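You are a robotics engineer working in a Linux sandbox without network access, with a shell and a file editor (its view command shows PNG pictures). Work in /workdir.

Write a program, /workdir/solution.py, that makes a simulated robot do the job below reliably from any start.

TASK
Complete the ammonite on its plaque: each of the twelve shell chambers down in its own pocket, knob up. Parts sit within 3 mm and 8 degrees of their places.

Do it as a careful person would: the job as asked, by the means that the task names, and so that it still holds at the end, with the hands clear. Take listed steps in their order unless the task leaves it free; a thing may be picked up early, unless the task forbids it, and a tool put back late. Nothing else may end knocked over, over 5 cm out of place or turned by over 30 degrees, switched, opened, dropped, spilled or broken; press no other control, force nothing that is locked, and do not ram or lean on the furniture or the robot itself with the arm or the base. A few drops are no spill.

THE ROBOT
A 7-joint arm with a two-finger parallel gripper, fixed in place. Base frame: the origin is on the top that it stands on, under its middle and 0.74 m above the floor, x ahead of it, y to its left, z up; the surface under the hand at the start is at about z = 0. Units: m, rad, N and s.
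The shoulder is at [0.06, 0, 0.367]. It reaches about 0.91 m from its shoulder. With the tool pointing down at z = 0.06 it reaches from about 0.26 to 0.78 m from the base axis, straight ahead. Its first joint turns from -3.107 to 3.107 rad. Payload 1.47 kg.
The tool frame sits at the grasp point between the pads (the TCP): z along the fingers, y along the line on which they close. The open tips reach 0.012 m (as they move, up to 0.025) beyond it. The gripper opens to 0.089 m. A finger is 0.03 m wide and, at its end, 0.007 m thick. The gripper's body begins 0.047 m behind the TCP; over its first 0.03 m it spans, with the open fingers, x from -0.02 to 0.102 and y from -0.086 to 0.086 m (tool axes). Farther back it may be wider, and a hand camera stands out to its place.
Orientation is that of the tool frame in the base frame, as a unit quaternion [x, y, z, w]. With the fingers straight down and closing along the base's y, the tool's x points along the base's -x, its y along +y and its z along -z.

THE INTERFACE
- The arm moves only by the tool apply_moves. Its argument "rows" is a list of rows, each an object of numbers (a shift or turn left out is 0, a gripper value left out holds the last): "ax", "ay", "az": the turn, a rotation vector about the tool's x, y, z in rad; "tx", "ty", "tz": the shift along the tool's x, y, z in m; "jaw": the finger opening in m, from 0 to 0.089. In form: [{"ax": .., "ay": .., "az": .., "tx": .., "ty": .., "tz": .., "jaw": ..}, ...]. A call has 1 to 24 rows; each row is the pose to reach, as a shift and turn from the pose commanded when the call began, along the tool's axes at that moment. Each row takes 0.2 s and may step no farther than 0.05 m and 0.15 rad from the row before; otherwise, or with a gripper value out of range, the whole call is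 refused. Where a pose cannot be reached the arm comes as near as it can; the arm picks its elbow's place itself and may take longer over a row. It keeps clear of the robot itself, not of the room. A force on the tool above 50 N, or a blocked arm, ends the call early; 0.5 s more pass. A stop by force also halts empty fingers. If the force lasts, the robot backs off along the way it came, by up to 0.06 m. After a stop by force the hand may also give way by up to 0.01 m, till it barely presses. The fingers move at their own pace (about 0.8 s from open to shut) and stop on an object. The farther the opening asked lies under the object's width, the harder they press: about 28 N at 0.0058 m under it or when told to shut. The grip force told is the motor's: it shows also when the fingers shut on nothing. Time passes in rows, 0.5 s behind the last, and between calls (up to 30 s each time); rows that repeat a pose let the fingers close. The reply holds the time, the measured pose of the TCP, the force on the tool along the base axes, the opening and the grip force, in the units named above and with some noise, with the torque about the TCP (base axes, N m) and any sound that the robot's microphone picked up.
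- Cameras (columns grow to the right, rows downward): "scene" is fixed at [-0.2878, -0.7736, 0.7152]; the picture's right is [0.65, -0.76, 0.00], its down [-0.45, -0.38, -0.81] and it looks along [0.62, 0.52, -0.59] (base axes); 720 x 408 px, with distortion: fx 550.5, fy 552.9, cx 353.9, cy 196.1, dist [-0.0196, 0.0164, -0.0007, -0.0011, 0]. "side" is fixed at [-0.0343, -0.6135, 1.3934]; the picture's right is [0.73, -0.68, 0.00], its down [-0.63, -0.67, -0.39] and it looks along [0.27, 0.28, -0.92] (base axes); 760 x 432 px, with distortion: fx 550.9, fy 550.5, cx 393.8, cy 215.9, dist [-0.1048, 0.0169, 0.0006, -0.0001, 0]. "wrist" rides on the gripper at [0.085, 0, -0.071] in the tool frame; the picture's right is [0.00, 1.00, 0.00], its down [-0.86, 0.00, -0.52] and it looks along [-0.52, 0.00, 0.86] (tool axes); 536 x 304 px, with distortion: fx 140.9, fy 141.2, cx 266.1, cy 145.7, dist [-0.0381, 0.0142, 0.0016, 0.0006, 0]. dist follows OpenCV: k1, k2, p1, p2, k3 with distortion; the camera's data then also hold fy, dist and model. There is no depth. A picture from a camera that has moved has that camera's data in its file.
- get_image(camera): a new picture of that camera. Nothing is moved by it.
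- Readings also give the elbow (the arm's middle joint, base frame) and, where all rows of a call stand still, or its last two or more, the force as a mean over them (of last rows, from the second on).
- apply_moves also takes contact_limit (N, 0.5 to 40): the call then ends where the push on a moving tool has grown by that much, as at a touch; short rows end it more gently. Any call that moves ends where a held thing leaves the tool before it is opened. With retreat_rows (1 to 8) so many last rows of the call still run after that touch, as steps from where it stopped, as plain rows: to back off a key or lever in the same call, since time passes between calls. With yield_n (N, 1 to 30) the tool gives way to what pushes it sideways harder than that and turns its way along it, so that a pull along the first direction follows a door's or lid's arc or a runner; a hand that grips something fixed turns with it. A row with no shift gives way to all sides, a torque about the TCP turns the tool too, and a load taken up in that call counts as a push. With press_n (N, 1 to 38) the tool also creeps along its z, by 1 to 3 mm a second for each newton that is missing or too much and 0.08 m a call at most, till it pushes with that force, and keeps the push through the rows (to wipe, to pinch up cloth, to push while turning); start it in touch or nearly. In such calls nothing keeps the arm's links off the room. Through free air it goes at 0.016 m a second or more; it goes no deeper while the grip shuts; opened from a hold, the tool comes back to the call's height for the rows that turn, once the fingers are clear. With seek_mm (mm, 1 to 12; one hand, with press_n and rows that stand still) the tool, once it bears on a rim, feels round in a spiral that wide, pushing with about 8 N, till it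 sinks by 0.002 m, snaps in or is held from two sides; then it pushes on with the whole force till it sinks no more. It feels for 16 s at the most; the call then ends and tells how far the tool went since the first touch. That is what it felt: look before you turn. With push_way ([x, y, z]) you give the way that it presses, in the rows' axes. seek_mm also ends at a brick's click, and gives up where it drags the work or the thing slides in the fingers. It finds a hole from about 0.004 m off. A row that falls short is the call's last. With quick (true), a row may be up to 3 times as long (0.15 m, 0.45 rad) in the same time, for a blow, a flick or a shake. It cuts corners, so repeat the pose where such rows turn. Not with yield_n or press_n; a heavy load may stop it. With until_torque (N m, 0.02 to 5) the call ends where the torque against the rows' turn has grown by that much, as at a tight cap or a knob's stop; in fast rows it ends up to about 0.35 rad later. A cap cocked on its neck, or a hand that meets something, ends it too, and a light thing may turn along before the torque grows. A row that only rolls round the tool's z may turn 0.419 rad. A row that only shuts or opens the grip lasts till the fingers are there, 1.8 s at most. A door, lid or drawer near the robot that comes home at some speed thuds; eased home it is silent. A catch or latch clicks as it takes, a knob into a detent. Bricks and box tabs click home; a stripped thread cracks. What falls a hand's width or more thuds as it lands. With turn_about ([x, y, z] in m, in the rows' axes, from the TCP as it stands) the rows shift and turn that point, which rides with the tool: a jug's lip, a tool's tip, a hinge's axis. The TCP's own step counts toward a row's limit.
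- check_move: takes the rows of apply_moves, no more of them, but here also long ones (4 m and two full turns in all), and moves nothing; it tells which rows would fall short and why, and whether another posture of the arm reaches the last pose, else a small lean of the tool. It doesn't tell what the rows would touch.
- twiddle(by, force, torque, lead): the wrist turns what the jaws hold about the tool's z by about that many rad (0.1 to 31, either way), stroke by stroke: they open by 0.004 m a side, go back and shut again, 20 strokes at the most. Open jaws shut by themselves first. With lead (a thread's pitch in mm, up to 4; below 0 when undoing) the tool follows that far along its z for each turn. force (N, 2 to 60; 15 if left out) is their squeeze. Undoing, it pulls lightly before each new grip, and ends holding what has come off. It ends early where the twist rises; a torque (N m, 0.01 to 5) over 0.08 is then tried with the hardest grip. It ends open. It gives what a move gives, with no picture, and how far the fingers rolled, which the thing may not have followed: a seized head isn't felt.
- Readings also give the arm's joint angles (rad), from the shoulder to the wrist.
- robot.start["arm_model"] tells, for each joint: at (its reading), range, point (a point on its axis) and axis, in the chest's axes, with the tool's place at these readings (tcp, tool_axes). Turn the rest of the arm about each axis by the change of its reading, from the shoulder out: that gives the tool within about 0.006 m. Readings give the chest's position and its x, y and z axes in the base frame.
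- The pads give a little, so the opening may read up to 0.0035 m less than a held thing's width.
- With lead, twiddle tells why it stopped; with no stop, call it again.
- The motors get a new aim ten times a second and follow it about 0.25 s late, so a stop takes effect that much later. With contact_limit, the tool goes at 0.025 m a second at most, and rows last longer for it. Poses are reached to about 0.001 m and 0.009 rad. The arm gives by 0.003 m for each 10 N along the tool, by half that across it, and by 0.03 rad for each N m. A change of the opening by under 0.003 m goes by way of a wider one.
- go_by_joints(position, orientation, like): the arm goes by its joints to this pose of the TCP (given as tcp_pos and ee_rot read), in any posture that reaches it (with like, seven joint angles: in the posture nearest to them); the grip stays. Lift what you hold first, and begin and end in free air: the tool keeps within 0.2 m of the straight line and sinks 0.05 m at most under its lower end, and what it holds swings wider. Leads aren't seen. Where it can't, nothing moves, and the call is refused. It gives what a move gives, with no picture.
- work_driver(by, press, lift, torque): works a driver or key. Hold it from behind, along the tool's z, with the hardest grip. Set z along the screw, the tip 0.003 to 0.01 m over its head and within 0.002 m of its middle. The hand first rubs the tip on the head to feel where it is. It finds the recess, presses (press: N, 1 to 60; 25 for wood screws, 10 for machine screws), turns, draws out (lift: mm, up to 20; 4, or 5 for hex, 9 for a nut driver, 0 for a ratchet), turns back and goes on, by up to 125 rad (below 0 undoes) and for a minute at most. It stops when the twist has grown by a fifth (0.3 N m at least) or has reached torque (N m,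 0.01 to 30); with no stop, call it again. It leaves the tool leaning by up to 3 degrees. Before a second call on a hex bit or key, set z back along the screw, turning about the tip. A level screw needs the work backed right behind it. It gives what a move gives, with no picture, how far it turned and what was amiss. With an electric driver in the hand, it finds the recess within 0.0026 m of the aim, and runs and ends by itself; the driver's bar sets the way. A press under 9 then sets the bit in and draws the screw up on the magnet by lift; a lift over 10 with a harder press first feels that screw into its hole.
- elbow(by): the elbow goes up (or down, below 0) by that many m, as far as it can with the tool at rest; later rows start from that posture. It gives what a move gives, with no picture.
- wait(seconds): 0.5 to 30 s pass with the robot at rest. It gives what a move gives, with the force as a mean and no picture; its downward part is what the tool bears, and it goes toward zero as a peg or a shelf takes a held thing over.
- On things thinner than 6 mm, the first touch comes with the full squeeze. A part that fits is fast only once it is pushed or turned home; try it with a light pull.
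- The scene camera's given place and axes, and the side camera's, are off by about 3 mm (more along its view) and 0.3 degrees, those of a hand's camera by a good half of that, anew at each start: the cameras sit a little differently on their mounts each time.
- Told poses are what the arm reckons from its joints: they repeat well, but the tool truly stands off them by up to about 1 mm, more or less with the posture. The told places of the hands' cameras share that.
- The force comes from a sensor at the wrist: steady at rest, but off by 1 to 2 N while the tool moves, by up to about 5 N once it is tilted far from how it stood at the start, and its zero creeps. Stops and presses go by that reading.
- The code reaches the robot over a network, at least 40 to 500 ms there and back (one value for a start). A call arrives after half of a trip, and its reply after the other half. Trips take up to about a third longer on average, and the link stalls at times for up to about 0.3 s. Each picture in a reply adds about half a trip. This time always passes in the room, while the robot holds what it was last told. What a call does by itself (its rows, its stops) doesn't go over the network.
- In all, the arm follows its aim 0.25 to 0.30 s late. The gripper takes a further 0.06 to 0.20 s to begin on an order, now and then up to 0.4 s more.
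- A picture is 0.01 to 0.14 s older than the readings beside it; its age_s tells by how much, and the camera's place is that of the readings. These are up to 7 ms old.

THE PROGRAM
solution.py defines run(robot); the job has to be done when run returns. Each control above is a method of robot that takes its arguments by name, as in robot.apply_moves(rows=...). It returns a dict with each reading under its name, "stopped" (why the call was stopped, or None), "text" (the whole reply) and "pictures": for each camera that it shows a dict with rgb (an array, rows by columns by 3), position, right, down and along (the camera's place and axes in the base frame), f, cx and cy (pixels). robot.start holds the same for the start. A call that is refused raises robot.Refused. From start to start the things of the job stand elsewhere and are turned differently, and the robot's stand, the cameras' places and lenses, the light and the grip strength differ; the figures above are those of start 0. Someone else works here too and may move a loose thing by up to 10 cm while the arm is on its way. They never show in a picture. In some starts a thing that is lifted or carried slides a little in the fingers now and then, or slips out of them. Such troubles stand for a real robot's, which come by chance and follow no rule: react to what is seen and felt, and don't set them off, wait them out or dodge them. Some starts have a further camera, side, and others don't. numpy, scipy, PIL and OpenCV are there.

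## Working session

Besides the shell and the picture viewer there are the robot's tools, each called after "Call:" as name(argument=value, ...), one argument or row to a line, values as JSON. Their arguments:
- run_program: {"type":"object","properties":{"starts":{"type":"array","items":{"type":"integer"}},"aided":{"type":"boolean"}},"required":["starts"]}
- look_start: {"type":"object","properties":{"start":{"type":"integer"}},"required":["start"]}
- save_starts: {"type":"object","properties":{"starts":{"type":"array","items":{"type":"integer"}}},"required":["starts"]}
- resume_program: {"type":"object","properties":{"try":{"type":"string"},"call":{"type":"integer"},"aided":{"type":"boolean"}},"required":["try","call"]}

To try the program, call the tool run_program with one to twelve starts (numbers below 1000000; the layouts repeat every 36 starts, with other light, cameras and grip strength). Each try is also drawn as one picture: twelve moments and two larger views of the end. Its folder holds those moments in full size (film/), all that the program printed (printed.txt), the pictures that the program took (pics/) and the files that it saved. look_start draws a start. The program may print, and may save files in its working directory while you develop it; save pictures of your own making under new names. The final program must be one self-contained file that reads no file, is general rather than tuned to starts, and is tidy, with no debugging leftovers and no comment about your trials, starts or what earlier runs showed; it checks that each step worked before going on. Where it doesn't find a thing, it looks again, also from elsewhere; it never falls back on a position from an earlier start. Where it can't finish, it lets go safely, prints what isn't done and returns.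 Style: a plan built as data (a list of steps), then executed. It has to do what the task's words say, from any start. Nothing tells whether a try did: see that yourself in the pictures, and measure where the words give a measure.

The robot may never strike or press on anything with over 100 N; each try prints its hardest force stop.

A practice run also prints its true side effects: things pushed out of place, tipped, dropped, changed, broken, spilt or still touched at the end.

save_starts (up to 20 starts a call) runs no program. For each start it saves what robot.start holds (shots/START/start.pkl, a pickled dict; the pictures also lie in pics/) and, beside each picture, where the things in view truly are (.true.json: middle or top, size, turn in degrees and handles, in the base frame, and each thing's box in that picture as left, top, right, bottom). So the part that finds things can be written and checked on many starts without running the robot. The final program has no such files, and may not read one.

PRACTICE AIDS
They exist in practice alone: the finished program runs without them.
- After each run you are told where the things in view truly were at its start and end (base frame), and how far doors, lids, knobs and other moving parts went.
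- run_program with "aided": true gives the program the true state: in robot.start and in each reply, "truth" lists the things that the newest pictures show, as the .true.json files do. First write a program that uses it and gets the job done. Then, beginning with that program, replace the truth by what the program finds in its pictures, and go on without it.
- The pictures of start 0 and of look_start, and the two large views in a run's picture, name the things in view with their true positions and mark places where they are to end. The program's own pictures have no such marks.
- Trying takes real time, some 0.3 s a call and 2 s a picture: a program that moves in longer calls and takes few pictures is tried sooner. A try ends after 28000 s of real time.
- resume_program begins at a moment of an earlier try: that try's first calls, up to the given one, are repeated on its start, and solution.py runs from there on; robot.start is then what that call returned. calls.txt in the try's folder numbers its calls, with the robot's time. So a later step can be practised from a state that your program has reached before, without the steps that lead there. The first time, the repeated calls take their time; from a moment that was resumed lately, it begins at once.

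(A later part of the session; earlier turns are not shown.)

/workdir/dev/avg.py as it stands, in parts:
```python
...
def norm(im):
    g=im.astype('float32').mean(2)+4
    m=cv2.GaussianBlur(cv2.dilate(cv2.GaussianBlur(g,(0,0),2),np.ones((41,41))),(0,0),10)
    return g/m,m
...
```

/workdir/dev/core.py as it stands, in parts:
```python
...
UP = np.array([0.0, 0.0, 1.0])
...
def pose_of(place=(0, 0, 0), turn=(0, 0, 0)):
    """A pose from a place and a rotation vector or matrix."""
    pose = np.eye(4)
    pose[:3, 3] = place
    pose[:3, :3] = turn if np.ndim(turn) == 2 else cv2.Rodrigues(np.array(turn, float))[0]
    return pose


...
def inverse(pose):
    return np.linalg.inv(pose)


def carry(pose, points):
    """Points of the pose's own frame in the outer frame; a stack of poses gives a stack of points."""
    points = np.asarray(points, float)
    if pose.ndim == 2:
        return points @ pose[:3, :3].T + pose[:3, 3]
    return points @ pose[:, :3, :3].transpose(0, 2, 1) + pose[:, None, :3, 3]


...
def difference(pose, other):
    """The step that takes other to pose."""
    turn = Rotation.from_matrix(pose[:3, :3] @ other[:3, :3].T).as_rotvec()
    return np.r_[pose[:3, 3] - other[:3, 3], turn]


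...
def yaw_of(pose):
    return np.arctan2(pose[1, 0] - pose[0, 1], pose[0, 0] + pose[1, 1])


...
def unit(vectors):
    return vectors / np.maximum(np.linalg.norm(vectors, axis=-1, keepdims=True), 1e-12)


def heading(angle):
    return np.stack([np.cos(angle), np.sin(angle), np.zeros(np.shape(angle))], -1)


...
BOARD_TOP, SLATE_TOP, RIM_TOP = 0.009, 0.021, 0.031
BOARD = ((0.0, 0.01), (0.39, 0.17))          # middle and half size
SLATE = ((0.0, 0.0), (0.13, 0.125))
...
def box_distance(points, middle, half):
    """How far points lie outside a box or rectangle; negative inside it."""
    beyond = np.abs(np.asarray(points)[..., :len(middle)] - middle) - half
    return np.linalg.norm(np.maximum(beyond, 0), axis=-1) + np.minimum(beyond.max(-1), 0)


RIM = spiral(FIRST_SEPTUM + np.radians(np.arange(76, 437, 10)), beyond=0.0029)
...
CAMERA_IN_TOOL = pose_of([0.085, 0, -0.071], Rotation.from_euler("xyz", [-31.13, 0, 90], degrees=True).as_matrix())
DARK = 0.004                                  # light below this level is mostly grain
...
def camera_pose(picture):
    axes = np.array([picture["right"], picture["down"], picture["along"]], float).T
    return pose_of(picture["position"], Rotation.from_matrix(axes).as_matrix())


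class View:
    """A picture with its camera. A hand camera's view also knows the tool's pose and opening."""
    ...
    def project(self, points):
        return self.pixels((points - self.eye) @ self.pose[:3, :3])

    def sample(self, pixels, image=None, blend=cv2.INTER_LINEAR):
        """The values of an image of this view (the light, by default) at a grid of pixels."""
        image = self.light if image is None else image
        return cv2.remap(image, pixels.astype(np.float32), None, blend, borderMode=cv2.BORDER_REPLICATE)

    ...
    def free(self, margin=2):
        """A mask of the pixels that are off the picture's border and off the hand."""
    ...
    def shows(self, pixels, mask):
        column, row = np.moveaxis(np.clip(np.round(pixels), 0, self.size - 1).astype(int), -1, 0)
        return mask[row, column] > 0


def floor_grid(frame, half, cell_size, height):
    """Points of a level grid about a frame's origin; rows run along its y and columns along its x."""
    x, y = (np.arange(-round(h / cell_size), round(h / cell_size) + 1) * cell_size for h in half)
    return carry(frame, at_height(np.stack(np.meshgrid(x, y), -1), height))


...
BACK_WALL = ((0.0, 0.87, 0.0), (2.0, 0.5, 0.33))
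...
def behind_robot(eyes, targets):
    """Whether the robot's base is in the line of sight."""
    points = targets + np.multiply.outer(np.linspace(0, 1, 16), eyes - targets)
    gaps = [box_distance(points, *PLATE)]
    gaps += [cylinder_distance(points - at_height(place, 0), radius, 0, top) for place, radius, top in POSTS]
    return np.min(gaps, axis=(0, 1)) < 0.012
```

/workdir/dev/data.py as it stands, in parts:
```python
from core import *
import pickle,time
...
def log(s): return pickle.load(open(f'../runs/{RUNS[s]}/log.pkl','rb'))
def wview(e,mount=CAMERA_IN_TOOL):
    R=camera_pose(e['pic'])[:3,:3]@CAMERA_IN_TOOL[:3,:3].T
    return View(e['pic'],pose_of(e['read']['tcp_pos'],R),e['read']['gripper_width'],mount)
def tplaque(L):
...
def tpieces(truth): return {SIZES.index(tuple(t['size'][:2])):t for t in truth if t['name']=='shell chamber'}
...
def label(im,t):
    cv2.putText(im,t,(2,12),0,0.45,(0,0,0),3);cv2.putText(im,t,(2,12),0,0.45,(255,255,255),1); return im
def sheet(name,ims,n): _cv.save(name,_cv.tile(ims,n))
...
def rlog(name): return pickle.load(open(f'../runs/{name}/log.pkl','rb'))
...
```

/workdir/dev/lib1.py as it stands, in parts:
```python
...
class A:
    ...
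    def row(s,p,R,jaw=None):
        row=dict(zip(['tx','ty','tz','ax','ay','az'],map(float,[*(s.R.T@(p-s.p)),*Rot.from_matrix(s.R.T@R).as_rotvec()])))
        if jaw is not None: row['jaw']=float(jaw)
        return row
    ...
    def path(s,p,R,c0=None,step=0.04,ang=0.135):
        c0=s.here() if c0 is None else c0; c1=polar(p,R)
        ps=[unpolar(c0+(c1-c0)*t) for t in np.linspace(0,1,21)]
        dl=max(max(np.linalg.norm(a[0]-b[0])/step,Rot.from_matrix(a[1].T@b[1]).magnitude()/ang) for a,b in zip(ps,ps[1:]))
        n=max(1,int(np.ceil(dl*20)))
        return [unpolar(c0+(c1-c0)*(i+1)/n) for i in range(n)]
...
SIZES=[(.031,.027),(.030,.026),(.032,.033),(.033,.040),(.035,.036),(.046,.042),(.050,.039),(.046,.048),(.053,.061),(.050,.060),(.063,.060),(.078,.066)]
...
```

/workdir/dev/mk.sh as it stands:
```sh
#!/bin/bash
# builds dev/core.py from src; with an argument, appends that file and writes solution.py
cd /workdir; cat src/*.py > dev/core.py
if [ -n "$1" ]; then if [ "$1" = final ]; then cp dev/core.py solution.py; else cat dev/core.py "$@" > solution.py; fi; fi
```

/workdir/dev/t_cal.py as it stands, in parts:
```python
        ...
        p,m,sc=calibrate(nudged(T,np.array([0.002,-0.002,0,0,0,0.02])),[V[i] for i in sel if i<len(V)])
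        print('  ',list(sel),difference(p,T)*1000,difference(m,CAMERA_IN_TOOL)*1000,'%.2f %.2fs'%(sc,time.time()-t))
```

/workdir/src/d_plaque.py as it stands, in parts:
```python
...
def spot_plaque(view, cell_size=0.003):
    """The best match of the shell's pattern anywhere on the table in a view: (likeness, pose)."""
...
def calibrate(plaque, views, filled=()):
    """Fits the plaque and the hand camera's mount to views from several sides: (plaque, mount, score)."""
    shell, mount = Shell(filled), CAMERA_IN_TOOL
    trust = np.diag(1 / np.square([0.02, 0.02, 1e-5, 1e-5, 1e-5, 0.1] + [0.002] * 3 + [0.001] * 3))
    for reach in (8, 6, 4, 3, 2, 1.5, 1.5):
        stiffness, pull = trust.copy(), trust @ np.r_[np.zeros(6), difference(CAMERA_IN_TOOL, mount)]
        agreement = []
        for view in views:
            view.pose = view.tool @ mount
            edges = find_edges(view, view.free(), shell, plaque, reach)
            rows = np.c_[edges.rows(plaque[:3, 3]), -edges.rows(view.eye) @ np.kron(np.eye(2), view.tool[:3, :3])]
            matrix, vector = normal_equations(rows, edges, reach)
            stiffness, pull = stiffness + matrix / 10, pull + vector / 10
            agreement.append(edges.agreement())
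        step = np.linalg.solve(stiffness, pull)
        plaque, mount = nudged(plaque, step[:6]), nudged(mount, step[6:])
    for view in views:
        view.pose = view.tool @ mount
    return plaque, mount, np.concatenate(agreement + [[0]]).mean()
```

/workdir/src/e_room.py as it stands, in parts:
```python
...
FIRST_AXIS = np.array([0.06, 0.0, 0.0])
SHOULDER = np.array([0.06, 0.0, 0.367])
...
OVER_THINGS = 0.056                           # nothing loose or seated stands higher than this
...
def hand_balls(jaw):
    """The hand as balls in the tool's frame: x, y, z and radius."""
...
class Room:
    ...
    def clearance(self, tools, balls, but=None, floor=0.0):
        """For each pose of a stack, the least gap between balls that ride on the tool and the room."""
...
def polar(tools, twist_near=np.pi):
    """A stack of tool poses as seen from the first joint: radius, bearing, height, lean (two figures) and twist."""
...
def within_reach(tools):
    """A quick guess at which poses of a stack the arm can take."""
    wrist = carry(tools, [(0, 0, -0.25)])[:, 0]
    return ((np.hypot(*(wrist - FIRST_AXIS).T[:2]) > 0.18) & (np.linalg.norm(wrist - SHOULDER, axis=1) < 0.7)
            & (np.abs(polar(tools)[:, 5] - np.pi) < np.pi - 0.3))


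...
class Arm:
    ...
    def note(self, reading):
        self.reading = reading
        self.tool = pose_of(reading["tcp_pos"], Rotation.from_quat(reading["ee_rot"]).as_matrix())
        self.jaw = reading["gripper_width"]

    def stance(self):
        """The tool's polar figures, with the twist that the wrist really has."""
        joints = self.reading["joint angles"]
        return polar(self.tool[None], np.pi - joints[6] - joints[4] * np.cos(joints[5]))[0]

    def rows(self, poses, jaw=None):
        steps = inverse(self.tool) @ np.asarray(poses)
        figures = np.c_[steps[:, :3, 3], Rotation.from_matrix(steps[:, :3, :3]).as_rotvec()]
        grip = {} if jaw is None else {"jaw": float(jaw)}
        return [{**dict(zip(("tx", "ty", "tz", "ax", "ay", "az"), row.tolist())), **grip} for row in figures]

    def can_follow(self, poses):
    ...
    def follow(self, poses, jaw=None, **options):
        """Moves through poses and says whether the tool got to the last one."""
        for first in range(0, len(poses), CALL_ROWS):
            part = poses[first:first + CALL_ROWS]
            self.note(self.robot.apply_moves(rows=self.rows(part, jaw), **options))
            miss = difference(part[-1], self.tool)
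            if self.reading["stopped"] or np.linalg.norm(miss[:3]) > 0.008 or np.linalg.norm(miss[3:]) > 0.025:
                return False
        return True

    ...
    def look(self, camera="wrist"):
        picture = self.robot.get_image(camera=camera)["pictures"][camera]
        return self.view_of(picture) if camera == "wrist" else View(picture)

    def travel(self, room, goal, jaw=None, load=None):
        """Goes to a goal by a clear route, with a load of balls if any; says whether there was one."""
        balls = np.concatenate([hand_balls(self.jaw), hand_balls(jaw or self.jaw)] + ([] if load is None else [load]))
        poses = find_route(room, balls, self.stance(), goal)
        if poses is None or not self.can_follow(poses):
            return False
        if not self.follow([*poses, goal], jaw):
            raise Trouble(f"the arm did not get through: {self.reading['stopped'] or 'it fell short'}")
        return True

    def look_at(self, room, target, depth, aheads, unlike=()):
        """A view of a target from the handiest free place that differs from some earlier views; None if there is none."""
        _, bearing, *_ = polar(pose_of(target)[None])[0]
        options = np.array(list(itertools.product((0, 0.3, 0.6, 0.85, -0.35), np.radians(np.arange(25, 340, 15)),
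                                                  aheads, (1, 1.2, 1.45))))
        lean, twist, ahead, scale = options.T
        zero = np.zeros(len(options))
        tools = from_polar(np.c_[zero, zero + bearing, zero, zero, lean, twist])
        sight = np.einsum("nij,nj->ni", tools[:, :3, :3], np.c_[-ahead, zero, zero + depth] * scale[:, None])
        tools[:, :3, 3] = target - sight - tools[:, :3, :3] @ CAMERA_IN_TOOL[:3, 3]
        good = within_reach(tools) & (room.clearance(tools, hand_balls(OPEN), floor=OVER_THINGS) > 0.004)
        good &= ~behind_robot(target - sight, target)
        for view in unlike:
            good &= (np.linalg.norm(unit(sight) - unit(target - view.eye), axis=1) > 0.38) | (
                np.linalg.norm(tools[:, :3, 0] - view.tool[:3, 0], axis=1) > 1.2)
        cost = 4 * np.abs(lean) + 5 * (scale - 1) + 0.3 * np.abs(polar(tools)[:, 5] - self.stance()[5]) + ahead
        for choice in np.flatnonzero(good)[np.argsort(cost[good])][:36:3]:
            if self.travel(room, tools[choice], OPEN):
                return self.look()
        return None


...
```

Call:
run_program(
  starts=[25,18],
  aided=true,
)

```text
start 25: the program ran to its end; ended at 46 s after 27 calls; force stops 0; side effects: none; picture: runs/008_start25/film.png
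truly, at the start (base frame, m): shell chamber middle [0.193, -0.306, 0.024], turned -89.0 degrees; shell chamber middle [0.607, -0.455, 0.024], turned -175.0 degrees; shell chamber middle [0.698, -0.462, 0.024], turned -79.0 degrees; shell chamber middle [0.265, -0.461, 0.024], turned -18.0 degrees; shell chamber middle [0.754, -0.182, 0.024], turned 60.0 degrees; shell chamber middle [0.066, -0.385, 0.024], turned 98.0 degrees; shell chamber middle [0.682, -0.32, 0.024], turned 1.0 degrees; shell chamber middle [0.103, -0.283, 0.024], turned -7.0 degrees; shell chamber middle [0.633, -0.228, 0.024], turned 41.0 degrees; shell chamber middle [0.258, -0.31, 0.024], turned -30.0 degrees; shell chamber middle [0.402, -0.472, 0.022], turned -16.0 degrees; shell chamber middle [0.798, -0.29, 0.024], turned 40.0 degrees; ammonite plaque middle [0.45, -0.285, 0.02], turned 180.0 degrees; fossil project board middle [0.45, -0.295, 0.005], turned 180.0 degrees
truly, at the end (base frame, m): shell chamber middle [0.193, -0.306, 0.024], turned -89.0 degrees; shell chamber middle [0.607, -0.455, 0.024], turned -175.0 degrees; shell chamber middle [0.698, -0.462, 0.024], turned -79.0 degrees; shell chamber middle [0.265, -0.461, 0.024], turned -18.0 degrees; shell chamber middle [0.754, -0.182, 0.024], turned 60.0 degrees; shell chamber middle [0.066, -0.385, 0.024], turned 98.0 degrees; shell chamber middle [0.682, -0.32, 0.024], turned 1.0 degrees; shell chamber middle [0.103, -0.283, 0.024], turned -7.0 degrees; shell chamber middle [0.633, -0.228, 0.024], turned 41.0 degrees; shell chamber middle [0.258, -0.31, 0.024], turned -30.0 degrees; shell chamber middle [0.402, -0.472, 0.022], turned -16.0 degrees; shell chamber middle [0.798, -0.29, 0.024], turned 40.0 degrees;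 ammonite plaque middle [0.45, -0.285, 0.02], turned 180.0 degrees; fossil project board middle [0.45, -0.295, 0.005], turned 180.0 degrees
]
reset t=4.9 [-0.59 -0.21  0.4   2.33  0.09  1.01  2.89] [ 0.4  -0.18  0.3  -0.   -0.    0.18] [0.06 0.02 0.66] None
oint angles: [-0.59, -0.208, 0.396, 2.327, 0.093, 1.009, 2.89]
elbow: [0.0611, 0.024, 0.6638]
chest position: [-0.0001, -0.0001, 0.3669]
chest axes: [[1.0, 0.0, 0.0], [0.0, 1.0, 0.0], [0.0, 0.0, 1.0]]
True t=7.8 [-0.44  0.03  0.4   2.85 -0.04  0.26  2.17] [ 0.3  -0.03  0.1   0.    0.    1.  ] [ 0.12 -0.01  0.66] None
True t=17.9 [-1.48  0.71  0.58  1.89 -0.58  0.72 -1.48] [ 0.55 -0.93  0.1  -0.   -0.01  5.  ] [ 0.11 -0.22  0.56] None
True t=22.6 [-1.4   0.2   1.32  2.82 -0.65  0.34 -1.4 ] [ 0.3   0.07  0.1  -0.    0.    5.  ] [ 0.12 -0.06  0.65] None
  [11] check: would fall short: row 14, 15, 16, 17, 18, 19, 20, 21, 22 (row 14: joint 7 at its end (1 is at the shoulder); short by 0.006 m and 1.553 rad; another p
False t=22.6 [-1.4   0.2   1.32  2.82 -0.65  0.34 -1.4 ] [ 0.3   0.07  0.1  -0.    0.    5.  ] [ 0.12 -0.06  0.65] None
  [12] check: would fall short: row 14, 15, 16, 17, 18 (row 14: joint 7 at its end (1 is at the shoulder); short by 0.004 m and 1.082 rad; another posture of the ar
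False t=22.6 [-1.4   0.2   1.32  2.82 -0.65  0.34 -1.4 ] [ 0.3   0.07  0.1  -0.    0.    5.  ] [ 0.12 -0.06  0.65] None
True t=25.7 [-1.94  0.44  1.59  2.93 -1.13  0.48 -1.59] [ 0.25 -0.03  0.1   0.   -0.01  5.5 ] [ 0.06 -0.13  0.63] None
elbow t=26.8 [-1.95  0.39  1.62  2.94 -1.08  0.44 -1.63] [ 0.25 -0.03  0.1   0.   -0.01  5.5 ] [ 0.07 -0.12  0.64] None
  [16] check: would fall short: row 14, 15 (row 14: joint 7 at its end (1 is at the shoulder); short by 0.006 m and 2.286 rad; another posture of the arm reaches th
False t=26.8 [-1.95  0.39  1.62  2.94 -1.08  0.44 -1.63] [ 0.25 -0.03  0.1   0.   -0.01  5.5 ] [ 0.07 -0.12  0.64] None
True t=29.0 [-1.72  0.48  1.36  2.76 -1.06  0.54 -1.91] [ 0.3  -0.13  0.1   0.    0.01  5.8 ] [ 0.09 -0.15  0.62] None
True t=31.7 [-2.96  0.42  1.61  2.93 -1.11  0.48 -1.9 ] [ 0.25 -1.03  0.1  -0.   -0.    5.8 ] [-0.05 -0.07  0.64] None
elbow t=32.7 [-2.95  0.42  1.61  2.93 -1.11  0.48 -1.9 ] [ 0.25 -1.03  0.1  -0.   -0.    5.8 ] [-0.05 -0.07  0.64] None
True t=41.0 [-1.95  0.42  1.61  2.93 -1.09  0.47  0.89] [ 0.25 -0.03  0.1   0.    0.    3.  ] [ 0.07 -0.13  0.64] None
True t=43.4 [-2.21  0.43  1.35  2.77 -1.02  0.49  0.86] [ 0.3  -0.63  0.1   0.01 -0.    3.  ] [ 0.02 -0.14  0.63] None
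reset t=46.0 [-0.69  0.03  0.06  2.85  0.    0.26  0.14] [ 0.3  -0.63  0.1   0.    0.    3.  ] [ 0.11 -0.04  0.66] None
calls 28 cpu 1

start 18: the program ran to its end; ended at 43 s after 27 calls; force stops 0; side effects: none; picture: runs/008_start18/film.png
truly, at the start (base frame, m): shell chamber middle [0.174, -0.684, 0.024], turned -95.0 degrees; shell chamber middle [0.451, -0.235, 0.024], turned -86.0 degrees; shell chamber middle [0.215, 0.076, 0.024], turned -112.0 degrees; shell chamber middle [0.115, -0.444, 0.021], turned 130.0 degrees; shell chamber middle [0.365, 0.018, 0.024], turned 143.0 degrees; shell chamber middle [0.289, -0.673, 0.024], turned 162.0 degrees; shell chamber middle [0.501, -0.017, 0.015], turned -108.0 degrees; shell chamber middle [0.485, -0.604, 0.018], turned -131.0 degrees; shell chamber middle [0.313, -0.064, 0.024], turned 74.0 degrees; shell chamber middle [0.259, -0.533, 0.024], turned 82.0 degrees; shell chamber middle [0.143, -0.53, 0.024], turned 43.0 degrees; shell chamber middle [0.407, -0.066, 0.024], turned -8.0 degrees; ammonite plaque middle [0.285, -0.3, 0.02], turned -90.0 degrees; fossil project board middle [0.295, -0.3, 0.005], turned -90.0 degrees; orange t-shirt middle [0.36, 0.223, 0.022], its own corners (two of the hem, then the upper outer ends) [[0.337, 0.274, 0.003], [0.366, 0.219, 0.002], [0.298, 0.191, 0.001], [0.475, 0.267, 0.002]], the middle of its top edge [0.395, 0.178, 0.002], 22% lying open
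truly, at the end (base frame, m): shell chamber middle [0.174, -0.684, 0.024], turned -95.0 degrees; shell chamber middle [0.451, -0.235, 0.024], turned -86.0 degrees; shell chamber middle [0.215, 0.076, 0.024], turned -112.0 degrees; shell chamber middle [0.115, -0.444, 0.021], turned 130.0 degrees; shell chamber middle [0.365, 0.018, 0.024], turned 143.0 degrees; shell chamber middle [0.289, -0.673, 0.024], turned 162.0 degrees; shell chamber middle [0.501, -0.017, 0.015], turned -108.0 degrees; shell chamber middle [0.485, -0.604, 0.018], turned -131.0 degrees; shell chamber middle [0.313, -0.064, 0.024], turned 74.0 degrees; shell chamber middle [0.259, -0.533, 0.024], turned 82.0 degrees; shell chamber middle [0.143, -0.53, 0.024], turned 43.0 degrees; shell chamber middle [0.407, -0.066, 0.024], turned -8.0 degrees; ammonite plaque middle [0.285, -0.3, 0.02], turned -90.0 degrees; fossil project board middle [0.295, -0.3, 0.005], turned -90.0 degrees
.0]]
reset t=4.3 [-0.64 -0.2   0.34  2.32  0.07  1.01  2.79] [ 0.41 -0.29  0.3  -0.   -0.    0.29] [0.06 0.02 0.66] None
0
joint angles: [-0.639, -0.195, 0.339, 2.318, 0.073, 1.007, 2.794]
elbow: [0.0643, 0.0192, 0.6641]
chest position: [-0.0, -0.0, 0.3668]
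chest axes: [[1.0, 0.0, 0.0], [0.0, 1.0, 0.0], [0.0, 0.0, 1.0]]
True t=6.6 [-0.6   0.04  0.26  2.85 -0.04  0.26  2.18] [ 0.3  -0.33  0.1  -0.    0.01  1.  ] [ 0.12 -0.02  0.66] None
True t=16.4 [-1.68  0.68  0.48  1.89 -0.47  0.69 -1.55] [ 0.55 -1.23  0.1  -0.    0.    5.  ] [ 0.06 -0.22  0.57] None
True t=20.9 [-1.51  0.12  1.17  2.84 -0.43  0.27 -1.55] [ 0.3  -0.23  0.1  -0.   -0.01  4.99] [ 0.11 -0.05  0.66] None
  [11] check: would fall short: row 14, 15, 16, 17, 18, 19, 20, 21, 22 (row 14: joint 7 at its end (1 is at the shoulder); short by 0.004 m and 1.571 rad; another p
False t=20.9 [-1.51  0.12  1.17  2.84 -0.43  0.27 -1.55] [ 0.3  -0.23  0.1  -0.   -0.01  4.99] [ 0.11 -0.05  0.66] None
  [12] check: would fall short: row 14, 15, 16, 17, 18 (row 14: joint 7 at its end (1 is at the shoulder); short by 0.004 m and 1.082 rad; another posture of the ar
False t=20.9 [-1.51  0.12  1.17  2.84 -0.43  0.27 -1.55] [ 0.3  -0.23  0.1  -0.   -0.01  4.99] [ 0.11 -0.05  0.66] None
True t=23.6 [-2.27  0.38  1.63  2.93 -1.04  0.44 -1.66] [ 0.25 -0.34  0.1   0.    0.    5.5 ] [ 0.03 -0.11  0.64] None
elbow t=24.5 [-2.27  0.38  1.63  2.93 -1.04  0.44 -1.66] [ 0.25 -0.34  0.1   0.    0.    5.5 ] [ 0.03 -0.11  0.64] None
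  [16] check: would fall short: row 13, 14, 15 (row 13: joint 1 at its end (1 is at the shoulder); short by 0.006 m and 0.087 rad; another posture of the arm reache
False t=24.5 [-2.27  0.38  1.63  2.93 -1.04  0.44 -1.66] [ 0.25 -0.34  0.1   0.    0.    5.5 ] [ 0.03 -0.11  0.64] None
True t=26.3 [-2.02  0.45  1.36  2.77 -1.04  0.52 -1.92] [ 0.3  -0.44  0.1   0.    0.    5.8 ] [ 0.05 -0.15  0.62] None
True t=30.8 [-0.86 -0.12 -0.56  3.02 -0.26  0.22 -2.49] [ 0.25 -1.34  0.1   0.   -0.    5.8 ] [ 0.04 -0.03  0.66] None
elbow t=31.7 [-0.86 -0.12 -0.56  3.02 -0.26  0.22 -2.49] [ 0.25 -1.33  0.1   0.01 -0.01  5.8 ] [ 0.04 -0.03  0.66] None
True t=39.6 [-0.55 -0.11  0.25  3.02  0.12  0.22  0.06] [ 0.25 -0.34  0.1   0.   -0.    3.  ] [0.08 0.   0.66] None
True t=41.7 [-0.88  0.03 -0.05  2.85 -0.    0.26  0.15] [ 0.3  -0.94  0.1  -0.   -0.    3.  ] [ 0.1  -0.05  0.66] None
reset t=42.6 [-0.88  0.03 -0.05  2.85 -0.    0.26  0.15] [ 0.3  -0.94  0.1  -0.   -0.    3.  ] [ 0.1  -0.05  0.66] None
calls 28 cpu 1
```

```bash
cd /workdir; python - <<'E'
s=open('src/e_room.py').read()
s=s.replace('''    wrist = carry(tools, [(0, 0, -0.25)])[:, 0]
    return ((np.hypot(*(wrist - FIRST_AXIS).T[:2]) > 0.18) & (np.linalg.norm(wrist - SHOULDER, axis=1) < 0.7)
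            & (np.abs(polar(tools)[:, 5] - np.pi) < np.pi - 0.3))
''','''    figures, fingers = polar(tools), tools[:, :3, 2]
    flange = tools[:, :3, 3] - 0.247 * fingers
    across = unit(np.cross(UP, flange - FIRST_AXIS))
    wrist = flange - 0.076 * unit(np.cross(fingers, across))
    stretch = np.linalg.norm(wrist - SHOULDER, axis=1)
    outward = ((wrist - FIRST_AXIS) * heading(figures[:, 1])).sum(1)
    return (stretch > 0.14) & (stretch < 0.635) & (outward > 0.11) & (np.abs(figures[:, 5] - np.pi) < np.pi - 0.3)
''')
s=s.replace('''        steps = inverse(self.tool) @ np.asarray(poses)
        figures = np.c_[steps[:, :3, 3], Rotation.from_matrix(steps[:, :3, :3]).as_rotvec()]
        grip = {} if jaw is None else {"jaw": float(jaw)}
        return [{**dict(zip(("tx", "ty", "tz", "ax", "ay", "az"), row.tolist())), **grip} for row in figures]
''','''        """Poses as rows from where the tool stands; their turns count on past half a turn."""
        rows, last = [], np.zeros(3)
        for step in inverse(self.tool) @ np.asarray(poses):
            turn = Rotation.from_matrix(step[:3, :3]).as_rotvec()
            last = min((turn, turn - 2 * np.pi * unit(turn)), key=lambda option: np.linalg.norm(option - last))
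            rows.append(dict(zip(("tx", "ty", "tz", "ax", "ay", "az"), [*step[:3, 3].tolist(), *last.tolist()])))
        return rows if jaw is None else [{**row, "jaw": float(jaw)} for row in rows]
''')
s=s.replace('''    def travel(self, room, goal, jaw=None, load=None):
        """Goes to a goal by a clear route, with a load of balls if any; says whether there was one."""
''','''    def unwind(self, room):
        """Swings the elbow back over the hand, a little at a time and only where there is room to spare."""
        for _ in range(4):
            radius, _, _, *lean, _ = self.stance()
            joints = np.array(self.reading["joint angles"])
            roomy = room.clearance(self.tool[None], hand_balls(self.jaw), floor=OVER_THINGS)[0] > 0.008
            if abs(joints[2]) < 0.45 or not (roomy and 0.24 < radius < 0.62 and np.hypot(*lean) < 0.4):
                return
            joints[[0, 2]] += np.clip(joints[2], -0.6, 0.6) * np.array([1, -1])
            try:
                self.note(self.robot.go_by_joints(position=self.tool[:3, 3].tolist(), like=joints.tolist(),
                                                  orientation=Rotation.from_matrix(self.tool[:3, :3]).as_quat().tolist()))
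            except self.robot.Refused:
                return

    def travel(self, room, goal, jaw=None, load=None):
        """Goes to a goal by a clear route, with a load of balls if any; says whether there was one."""
''')
s=s.replace('''        _, bearing, *_ = polar(pose_of(target)[None])[0]
''','''        self.unwind(room)
        _, bearing, *_ = polar(pose_of(target)[None])[0]
''')
open('src/e_room.py','w').write(s)
s=open('src/d_plaque.py').read()
s=s.replace("(8, 6, 4, 3, 2, 1.5, 1.5)","(6, 6, 4, 4, 3, 3, 2, 2, 1.5, 1.5)")
open('src/d_plaque.py','w').write(s)
E
cd dev; ./mk.sh; cat > prep.py <<'E'
from data import *
import glob,os
D={}
for d in sorted(glob.glob('../runs/00[67]_*')):
    s=int(d.split('start')[1]); L=rlog(os.path.basename(d)); o=pickle.load(open(d+'/out.pkl','rb'))
    def view(i,m):
        r=[x for x in L[:i] if x[0]=='apply_moves'][-1][2]; p=L[i][2]['pictures']['wrist']
        return View(p,pose_of(r['tcp_pos'],camera_pose(p)[:3,:3]@CAMERA_IN_TOOL[:3,:3].T),r['gripper_width'],m)
    I=[i for i,x in enumerate(L) if x[0]=='get_image'][:3]; V=[view(i,CAMERA_IN_TOOL) for i in I]
    lk,p=spot_plaque(V[0]); p,m,sc=calibrate(p,V); print(s,'%.2f %.2f'%(lk,sc),p[:2,3]*1000,np.degrees(yaw_of(p)).round(2),difference(m,CAMERA_IN_TOOL)*1000)
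    T={}
    for i,*_ in o['survey']: T.update(tpieces(L[i][2]['truth']))
    close={}
    for i,_,_,k in o['close']:
        k=SIZES.index(k[:2]); close.setdefault(k,[]).append((view(i,m),tpieces(L[i][2]['truth']).get(k)))
    D[s]=dict(plaque=p,mount=m,pviews=V,survey=[view(i,m) for i,*_ in o['survey']],truth=T,close=close)
    pickle.dump(D[s],open(f'/tmp/set{s}.pkl','wb')); D={}
E
python prep.py; cat >> data.py <<'E'
SETS=[3,4,7,8,10,19,23,25,28,31]
def dset(s): return pickle.load(open(f'/tmp/set{s}.pkl','rb'))
def show(light,g=0.45): return (255*np.clip(light/np.percentile(light,99),0,1)**g).astype('uint8')
E
python - <<'E'
from data import *
d=dset(7); g=floor_grid(d['plaque'],(0.55,0.36),0.002,0.018)[::-1]
sheet('sv.png',[show(v.sample(v.project(g))*v.shows(v.project(g),v.free())[...,None]) for v in d['survey']],3)
E
```

```text
4 0.60 0.96 [ 286.07 -150.23] -89.95 [-0.02  1.2   1.81 -0.15 -0.16  0.  ]
10 0.67 0.96 [ 286.15 -350.86] -90.2 [-0.92  0.67  1.6  -0.74  0.03 -0.02]
19 0.57 0.97 [ 285.7  -250.32] -90.11 [-0.08  0.81  2.41 -0.42  0.43 -0.02]
23 0.65 0.96 [ 286.05 -250.19] -90.11 [-2.34  2.56  2.59 -0.92 -0.64 -0.06]
25 0.66 0.97 [ 449.25 -285.96] 179.81 [ 1.26  1.55 -1.75 -0.73 -0.68 -0.04]
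28 0.67 0.97 [350.72 285.41] -0.13 [ 0.81  0.79 -1.73  0.52 -0.41 -0.02]
3 0.63 0.96 [ 285.02 -199.88] -89.91 [-0.86  1.18  2.79  0.31  0.03 -0.02]
31 0.67 0.95 [378.94  24.82] -45.25 [ 0.45 -0.06  0.34 -0.72  0.01  0.02]
7 0.65 0.97 [ 285.76 -250.3 ] -90.24 [ 1.19 -0.64 -2.37  0.39 -0.63  0.01]
8 0.64 0.96 [ 285.73 -300.46] -89.97 [-1.38  1.79 -0.47 -0.41 -0.76 -0.05]
```

View /workdir/view/sv.png

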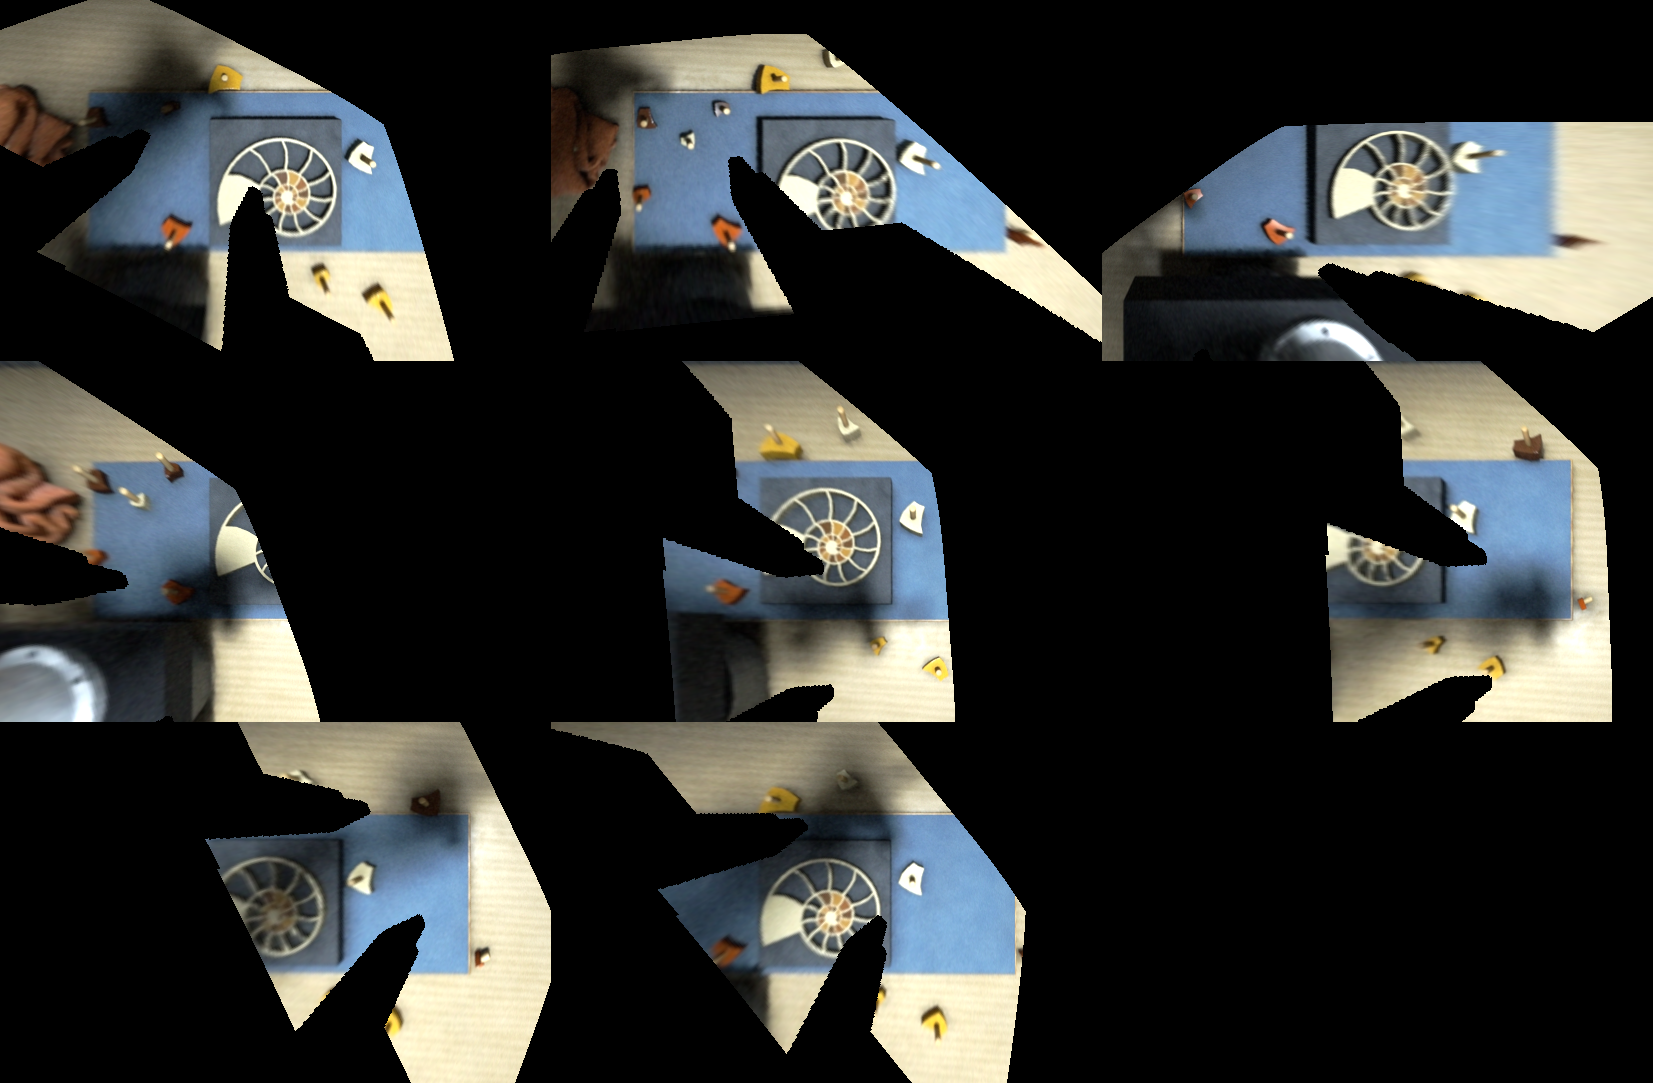

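```bash
cd /workdir; cat > src/f_spots.py <<'E'


# ---------------------------------------------------------------- spotting loose things

TABLE_HALF, TABLE_CELL = (0.54, 0.36), 0.0025
SIGHT_HEIGHT = 0.018


def oddness(view, plaque, grid):
    """How unlike bare table or board each cell of a grid looks, and how well the view shows it."""
    pixels = view.project(grid)
    light = view.sample(pixels)
    local, eye = carry(inverse(plaque), grid), carry(inverse(plaque), view.eye)
    on_level = lambda height: eye + (local - eye) * (eye[2] - height) / (eye[2] - SIGHT_HEIGHT)
    board = [box_distance(on_level(height), *BOARD) for height in (0, BOARD_TOP)]
    slate = [box_distance(on_level(height), *SLATE) for height in (BOARD_TOP, SLATE_TOP)]
    blue, wood = board[1] < -0.007, np.minimum(*board) > 0.007
    by_slate = (np.minimum(*slate) < 0.012) & (slate[1] > -0.007)
    seen = view.shows(pixels, view.free(4)) & (local[..., 1] < BACK_WALL[0][1] - BACK_WALL[1][1] - 0.02)
    seen &= cv2.resize(np.uint8(~behind_robot(view.eye, grid[::4, ::4])), seen.shape[::-1], interpolation=cv2.INTER_NEAREST) > 0
    seen &= np.linalg.norm(on_level(RIM_TOP)[..., :2], axis=-1) > np.linalg.norm(RIM, axis=1).max() + 0.008

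    colour = np.sqrt(cv2.GaussianBlur(light, (0, 0), 1) + 1e-4)
    strangeness = np.full(seen.shape, np.inf)
    for ground, other in ((blue, wood), (wood, blue)):
        if (ground & seen).sum() > 100:
            usual = np.median(colour[ground & seen], axis=0)
            off_hue = np.linalg.norm(np.cross(unit(colour / usual), np.ones(3) / 3 ** 0.5), axis=-1)
            strangeness = np.where(other, strangeness, np.minimum(strangeness, off_hue))
    seen &= np.isfinite(strangeness)
    hue = cv2.morphologyEx(np.float32(np.where(seen, strangeness, 0)), cv2.MORPH_OPEN, np.ones((3, 3)))
    level = np.log(light.sum(-1) + 6 * DARK)
    detail = np.abs(cv2.GaussianBlur(level, (0, 0), 0.7) - cv2.GaussianBlur(level, (0, 0), 2))
    plain = cv2.erode(np.uint8(seen & (blue | wood) & ~by_slate), np.ones((5, 5)))
    nearness = (eye[2] / np.linalg.norm(local - eye, axis=-1)) ** 4
    return np.minimum(hue, 0.2) + 1.5 * np.minimum(detail, 0.15) * plain, seen * nearness


def spot_things(views, plaque):
    """Places where something seems to lie, the plainest first."""
    grid = floor_grid(plaque, TABLE_HALF, TABLE_CELL, SIGHT_HEIGHT)
    odd, weight = np.array([oddness(view, plaque, grid) for view in views]).swapaxes(0, 1)
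    fused = np.float32((odd * weight).sum(0) / (weight.sum(0) + 0.05))
    salience = cv2.GaussianBlur(fused, (0, 0), 3) - cv2.GaussianBlur(fused, (0, 0), 16)
    peaks = (salience == cv2.dilate(salience, cv2.getStructuringElement(cv2.MORPH_ELLIPSE, (21, 21)))) & (salience > 0.012)
    spot_things.maps = fused, salience, np.sort(salience[peaks])[::-1]
    return grid[peaks][np.argsort(-salience[peaks])]
E
sed -i 's/^from core import \*/from core import */' dev/data.py; cd dev; ./mk.sh; cat > t_spot.py <<'E'
from data import *
ims=[]
for s in SETS:
    d=dset(s); t0=time.time(); P=spot_things(d['survey']+d['pviews'],d['plaque']); f,sal,val=spot_things.maps
    C={k:np.array(t['centre']) for k,t in d['truth'].items()}
    o=''
    for p,v in zip(P[:20],val):
        k=min(C,key=lambda k:np.linalg.norm(C[k][:2]-p[:2])); e=np.linalg.norm(C[k][:2]-p[:2])
        l=carry(inverse(d['plaque']),p)
        o+=f' {k}:{v*100:.0f}/{e*1000:.0f}' if e<0.035 else f' ({l[0]:.2f},{l[1]:.2f}):{v*100:.0f}'
    print(s,len(C),len(P),'%.1fs'%(time.time()-t0),o)
    ims.append(label(np.repeat((np.clip(f[::-1]/0.3,0,1)*255).astype('uint8')[...,None],3,2).copy(),str(s)))
sheet('sv.png',ims,4)
E
python t_spot.py
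```

```text
3 12 54 2.3s  7:26/11 9:23/16 10:23/21 6:22/6 0:22/10 4:19/6 8:18/14 11:18/9 (-0.48,0.12):17 (-0.47,0.01):17 3:16/2 2:14/4 (-0.43,0.11):12 5:12/13 (-0.36,-0.13):11 (0.10,-0.10):9 (-0.11,0.10):8 (0.11,0.10):8 (-0.06,-0.19):6 (-0.45,-0.24):5
4 12 75 1.9s  5:27/6 3:25/1 7:24/13 10:24/18 6:20/8 8:20/14 4:19/1 0:19/9 11:17/21 11:17/10 (-0.48,0.03):17 (-0.47,0.07):15 2:14/10 1:13/9 9:11/9 (-0.38,0.23):9 (-0.02,-0.32):7 (0.11,-0.10):7 (-0.04,-0.18):7 (-0.33,-0.13):7
7 12 75 2.1s  1:27/3 4:26/6 9:24/9 6:23/5 10:22/4 7:22/14 2:21/4 11:20/7 8:20/16 3:19/7 0:17/8 (-0.48,0.01):14 (-0.47,0.04):12 (-0.43,0.08):12 (-0.42,-0.14):11 5:10/5 (-0.12,-0.36):9 (-0.12,-0.21):8 (-0.12,-0.24):8 (-0.52,0.17):7
8 12 80 2.1s  5:27/2 7:24/9 6:23/6 8:22/11 4:22/7 3:21/11 9:19/23 11:19/26 10:19/5 0:14/6 (-0.43,0.11):13 2:12/9 (-0.47,0.05):11 1:11/6 (-0.26,-0.13):7 9:7/21 (-0.17,-0.36):7 (-0.52,0.18):6 (-0.34,-0.13):6 (-0.17,-0.20):6
10 12 68 2.2s  1:25/3 5:25/10 9:24/5 2:23/8 4:23/10 7:21/13 6:21/10 0:21/3 11:20/24 10:20/24 11:19/32 8:19/6 3:15/9 10:14/22 (-0.43,0.11):12 (-0.43,0.08):12 (-0.46,0.04):12 (-0.48,0.01):11 (-0.23,-0.36):9 (0.10,-0.10):8
19 12 70 2.0s  4:27/4 3:25/1 2:23/4 11:23/12 8:22/9 10:21/7 0:19/9 6:18/6 7:14/8 (-0.42,-0.14):14 9:13/15 (-0.45,0.04):13 (-0.43,0.08):13 (-0.43,0.11):13 1:11/12 5:10/11 (-0.12,-0.35):9 9:9/30 (-0.12,-0.24):7 (-0.51,0.17):6
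23 12 68 2.1s  7:24/10 4:23/6 2:23/4 3:22/9 6:22/9 10:22/18 8:21/16 11:20/22 9:18/12 (-0.42,-0.15):14 (-0.43,0.11):12 1:11/5 5:10/21 (-0.13,-0.35):10 (-0.47,0.07):9 (-0.12,-0.24):7 (-0.13,-0.20):7 (-0.51,0.16):6 (0.09,-0.10):6 0:5/13
25 12 50 2.0s  4:25/4 7:25/11 8:24/12 6:23/5 9:23/12 11:21/19 0:20/1 11:20/26 10:19/20 3:19/11 1:18/6 (-0.42,0.10):18 5:18/16 2:16/10 (-0.47,0.02):13 (0.42,-0.15):8 (-0.10,-0.10):8 (0.11,-0.10):8 (0.51,-0.15):7 (0.32,-0.18):6
28 12 59 2.0s  5:29/5 2:25/5 6:24/10 4:24/3 9:23/23 7:22/9 11:21/28 8:21/6 10:20/26 11:19/23 3:18/2 0:18/6 (-0.47,0.01):15 (-0.42,0.10):12 1:12/6 (-0.22,-0.35):10 (-0.51,0.18):9 (0.11,-0.10):8 (-0.11,-0.11):7 (0.11,0.10):7
31 12 73 2.1s  1:25/2 7:21/14 10:21/22 6:20/6 11:19/23 11:19/25 4:18/4 0:16/6 8:16/16 3:15/13 10:15/21 (-0.43,0.08):13 2:13/6 (-0.45,0.04):12 (-0.09,-0.27):12 5:9/7 9:9/4 (-0.11,-0.23):8 (-0.00,0.15):7 (-0.51,0.00):6
```

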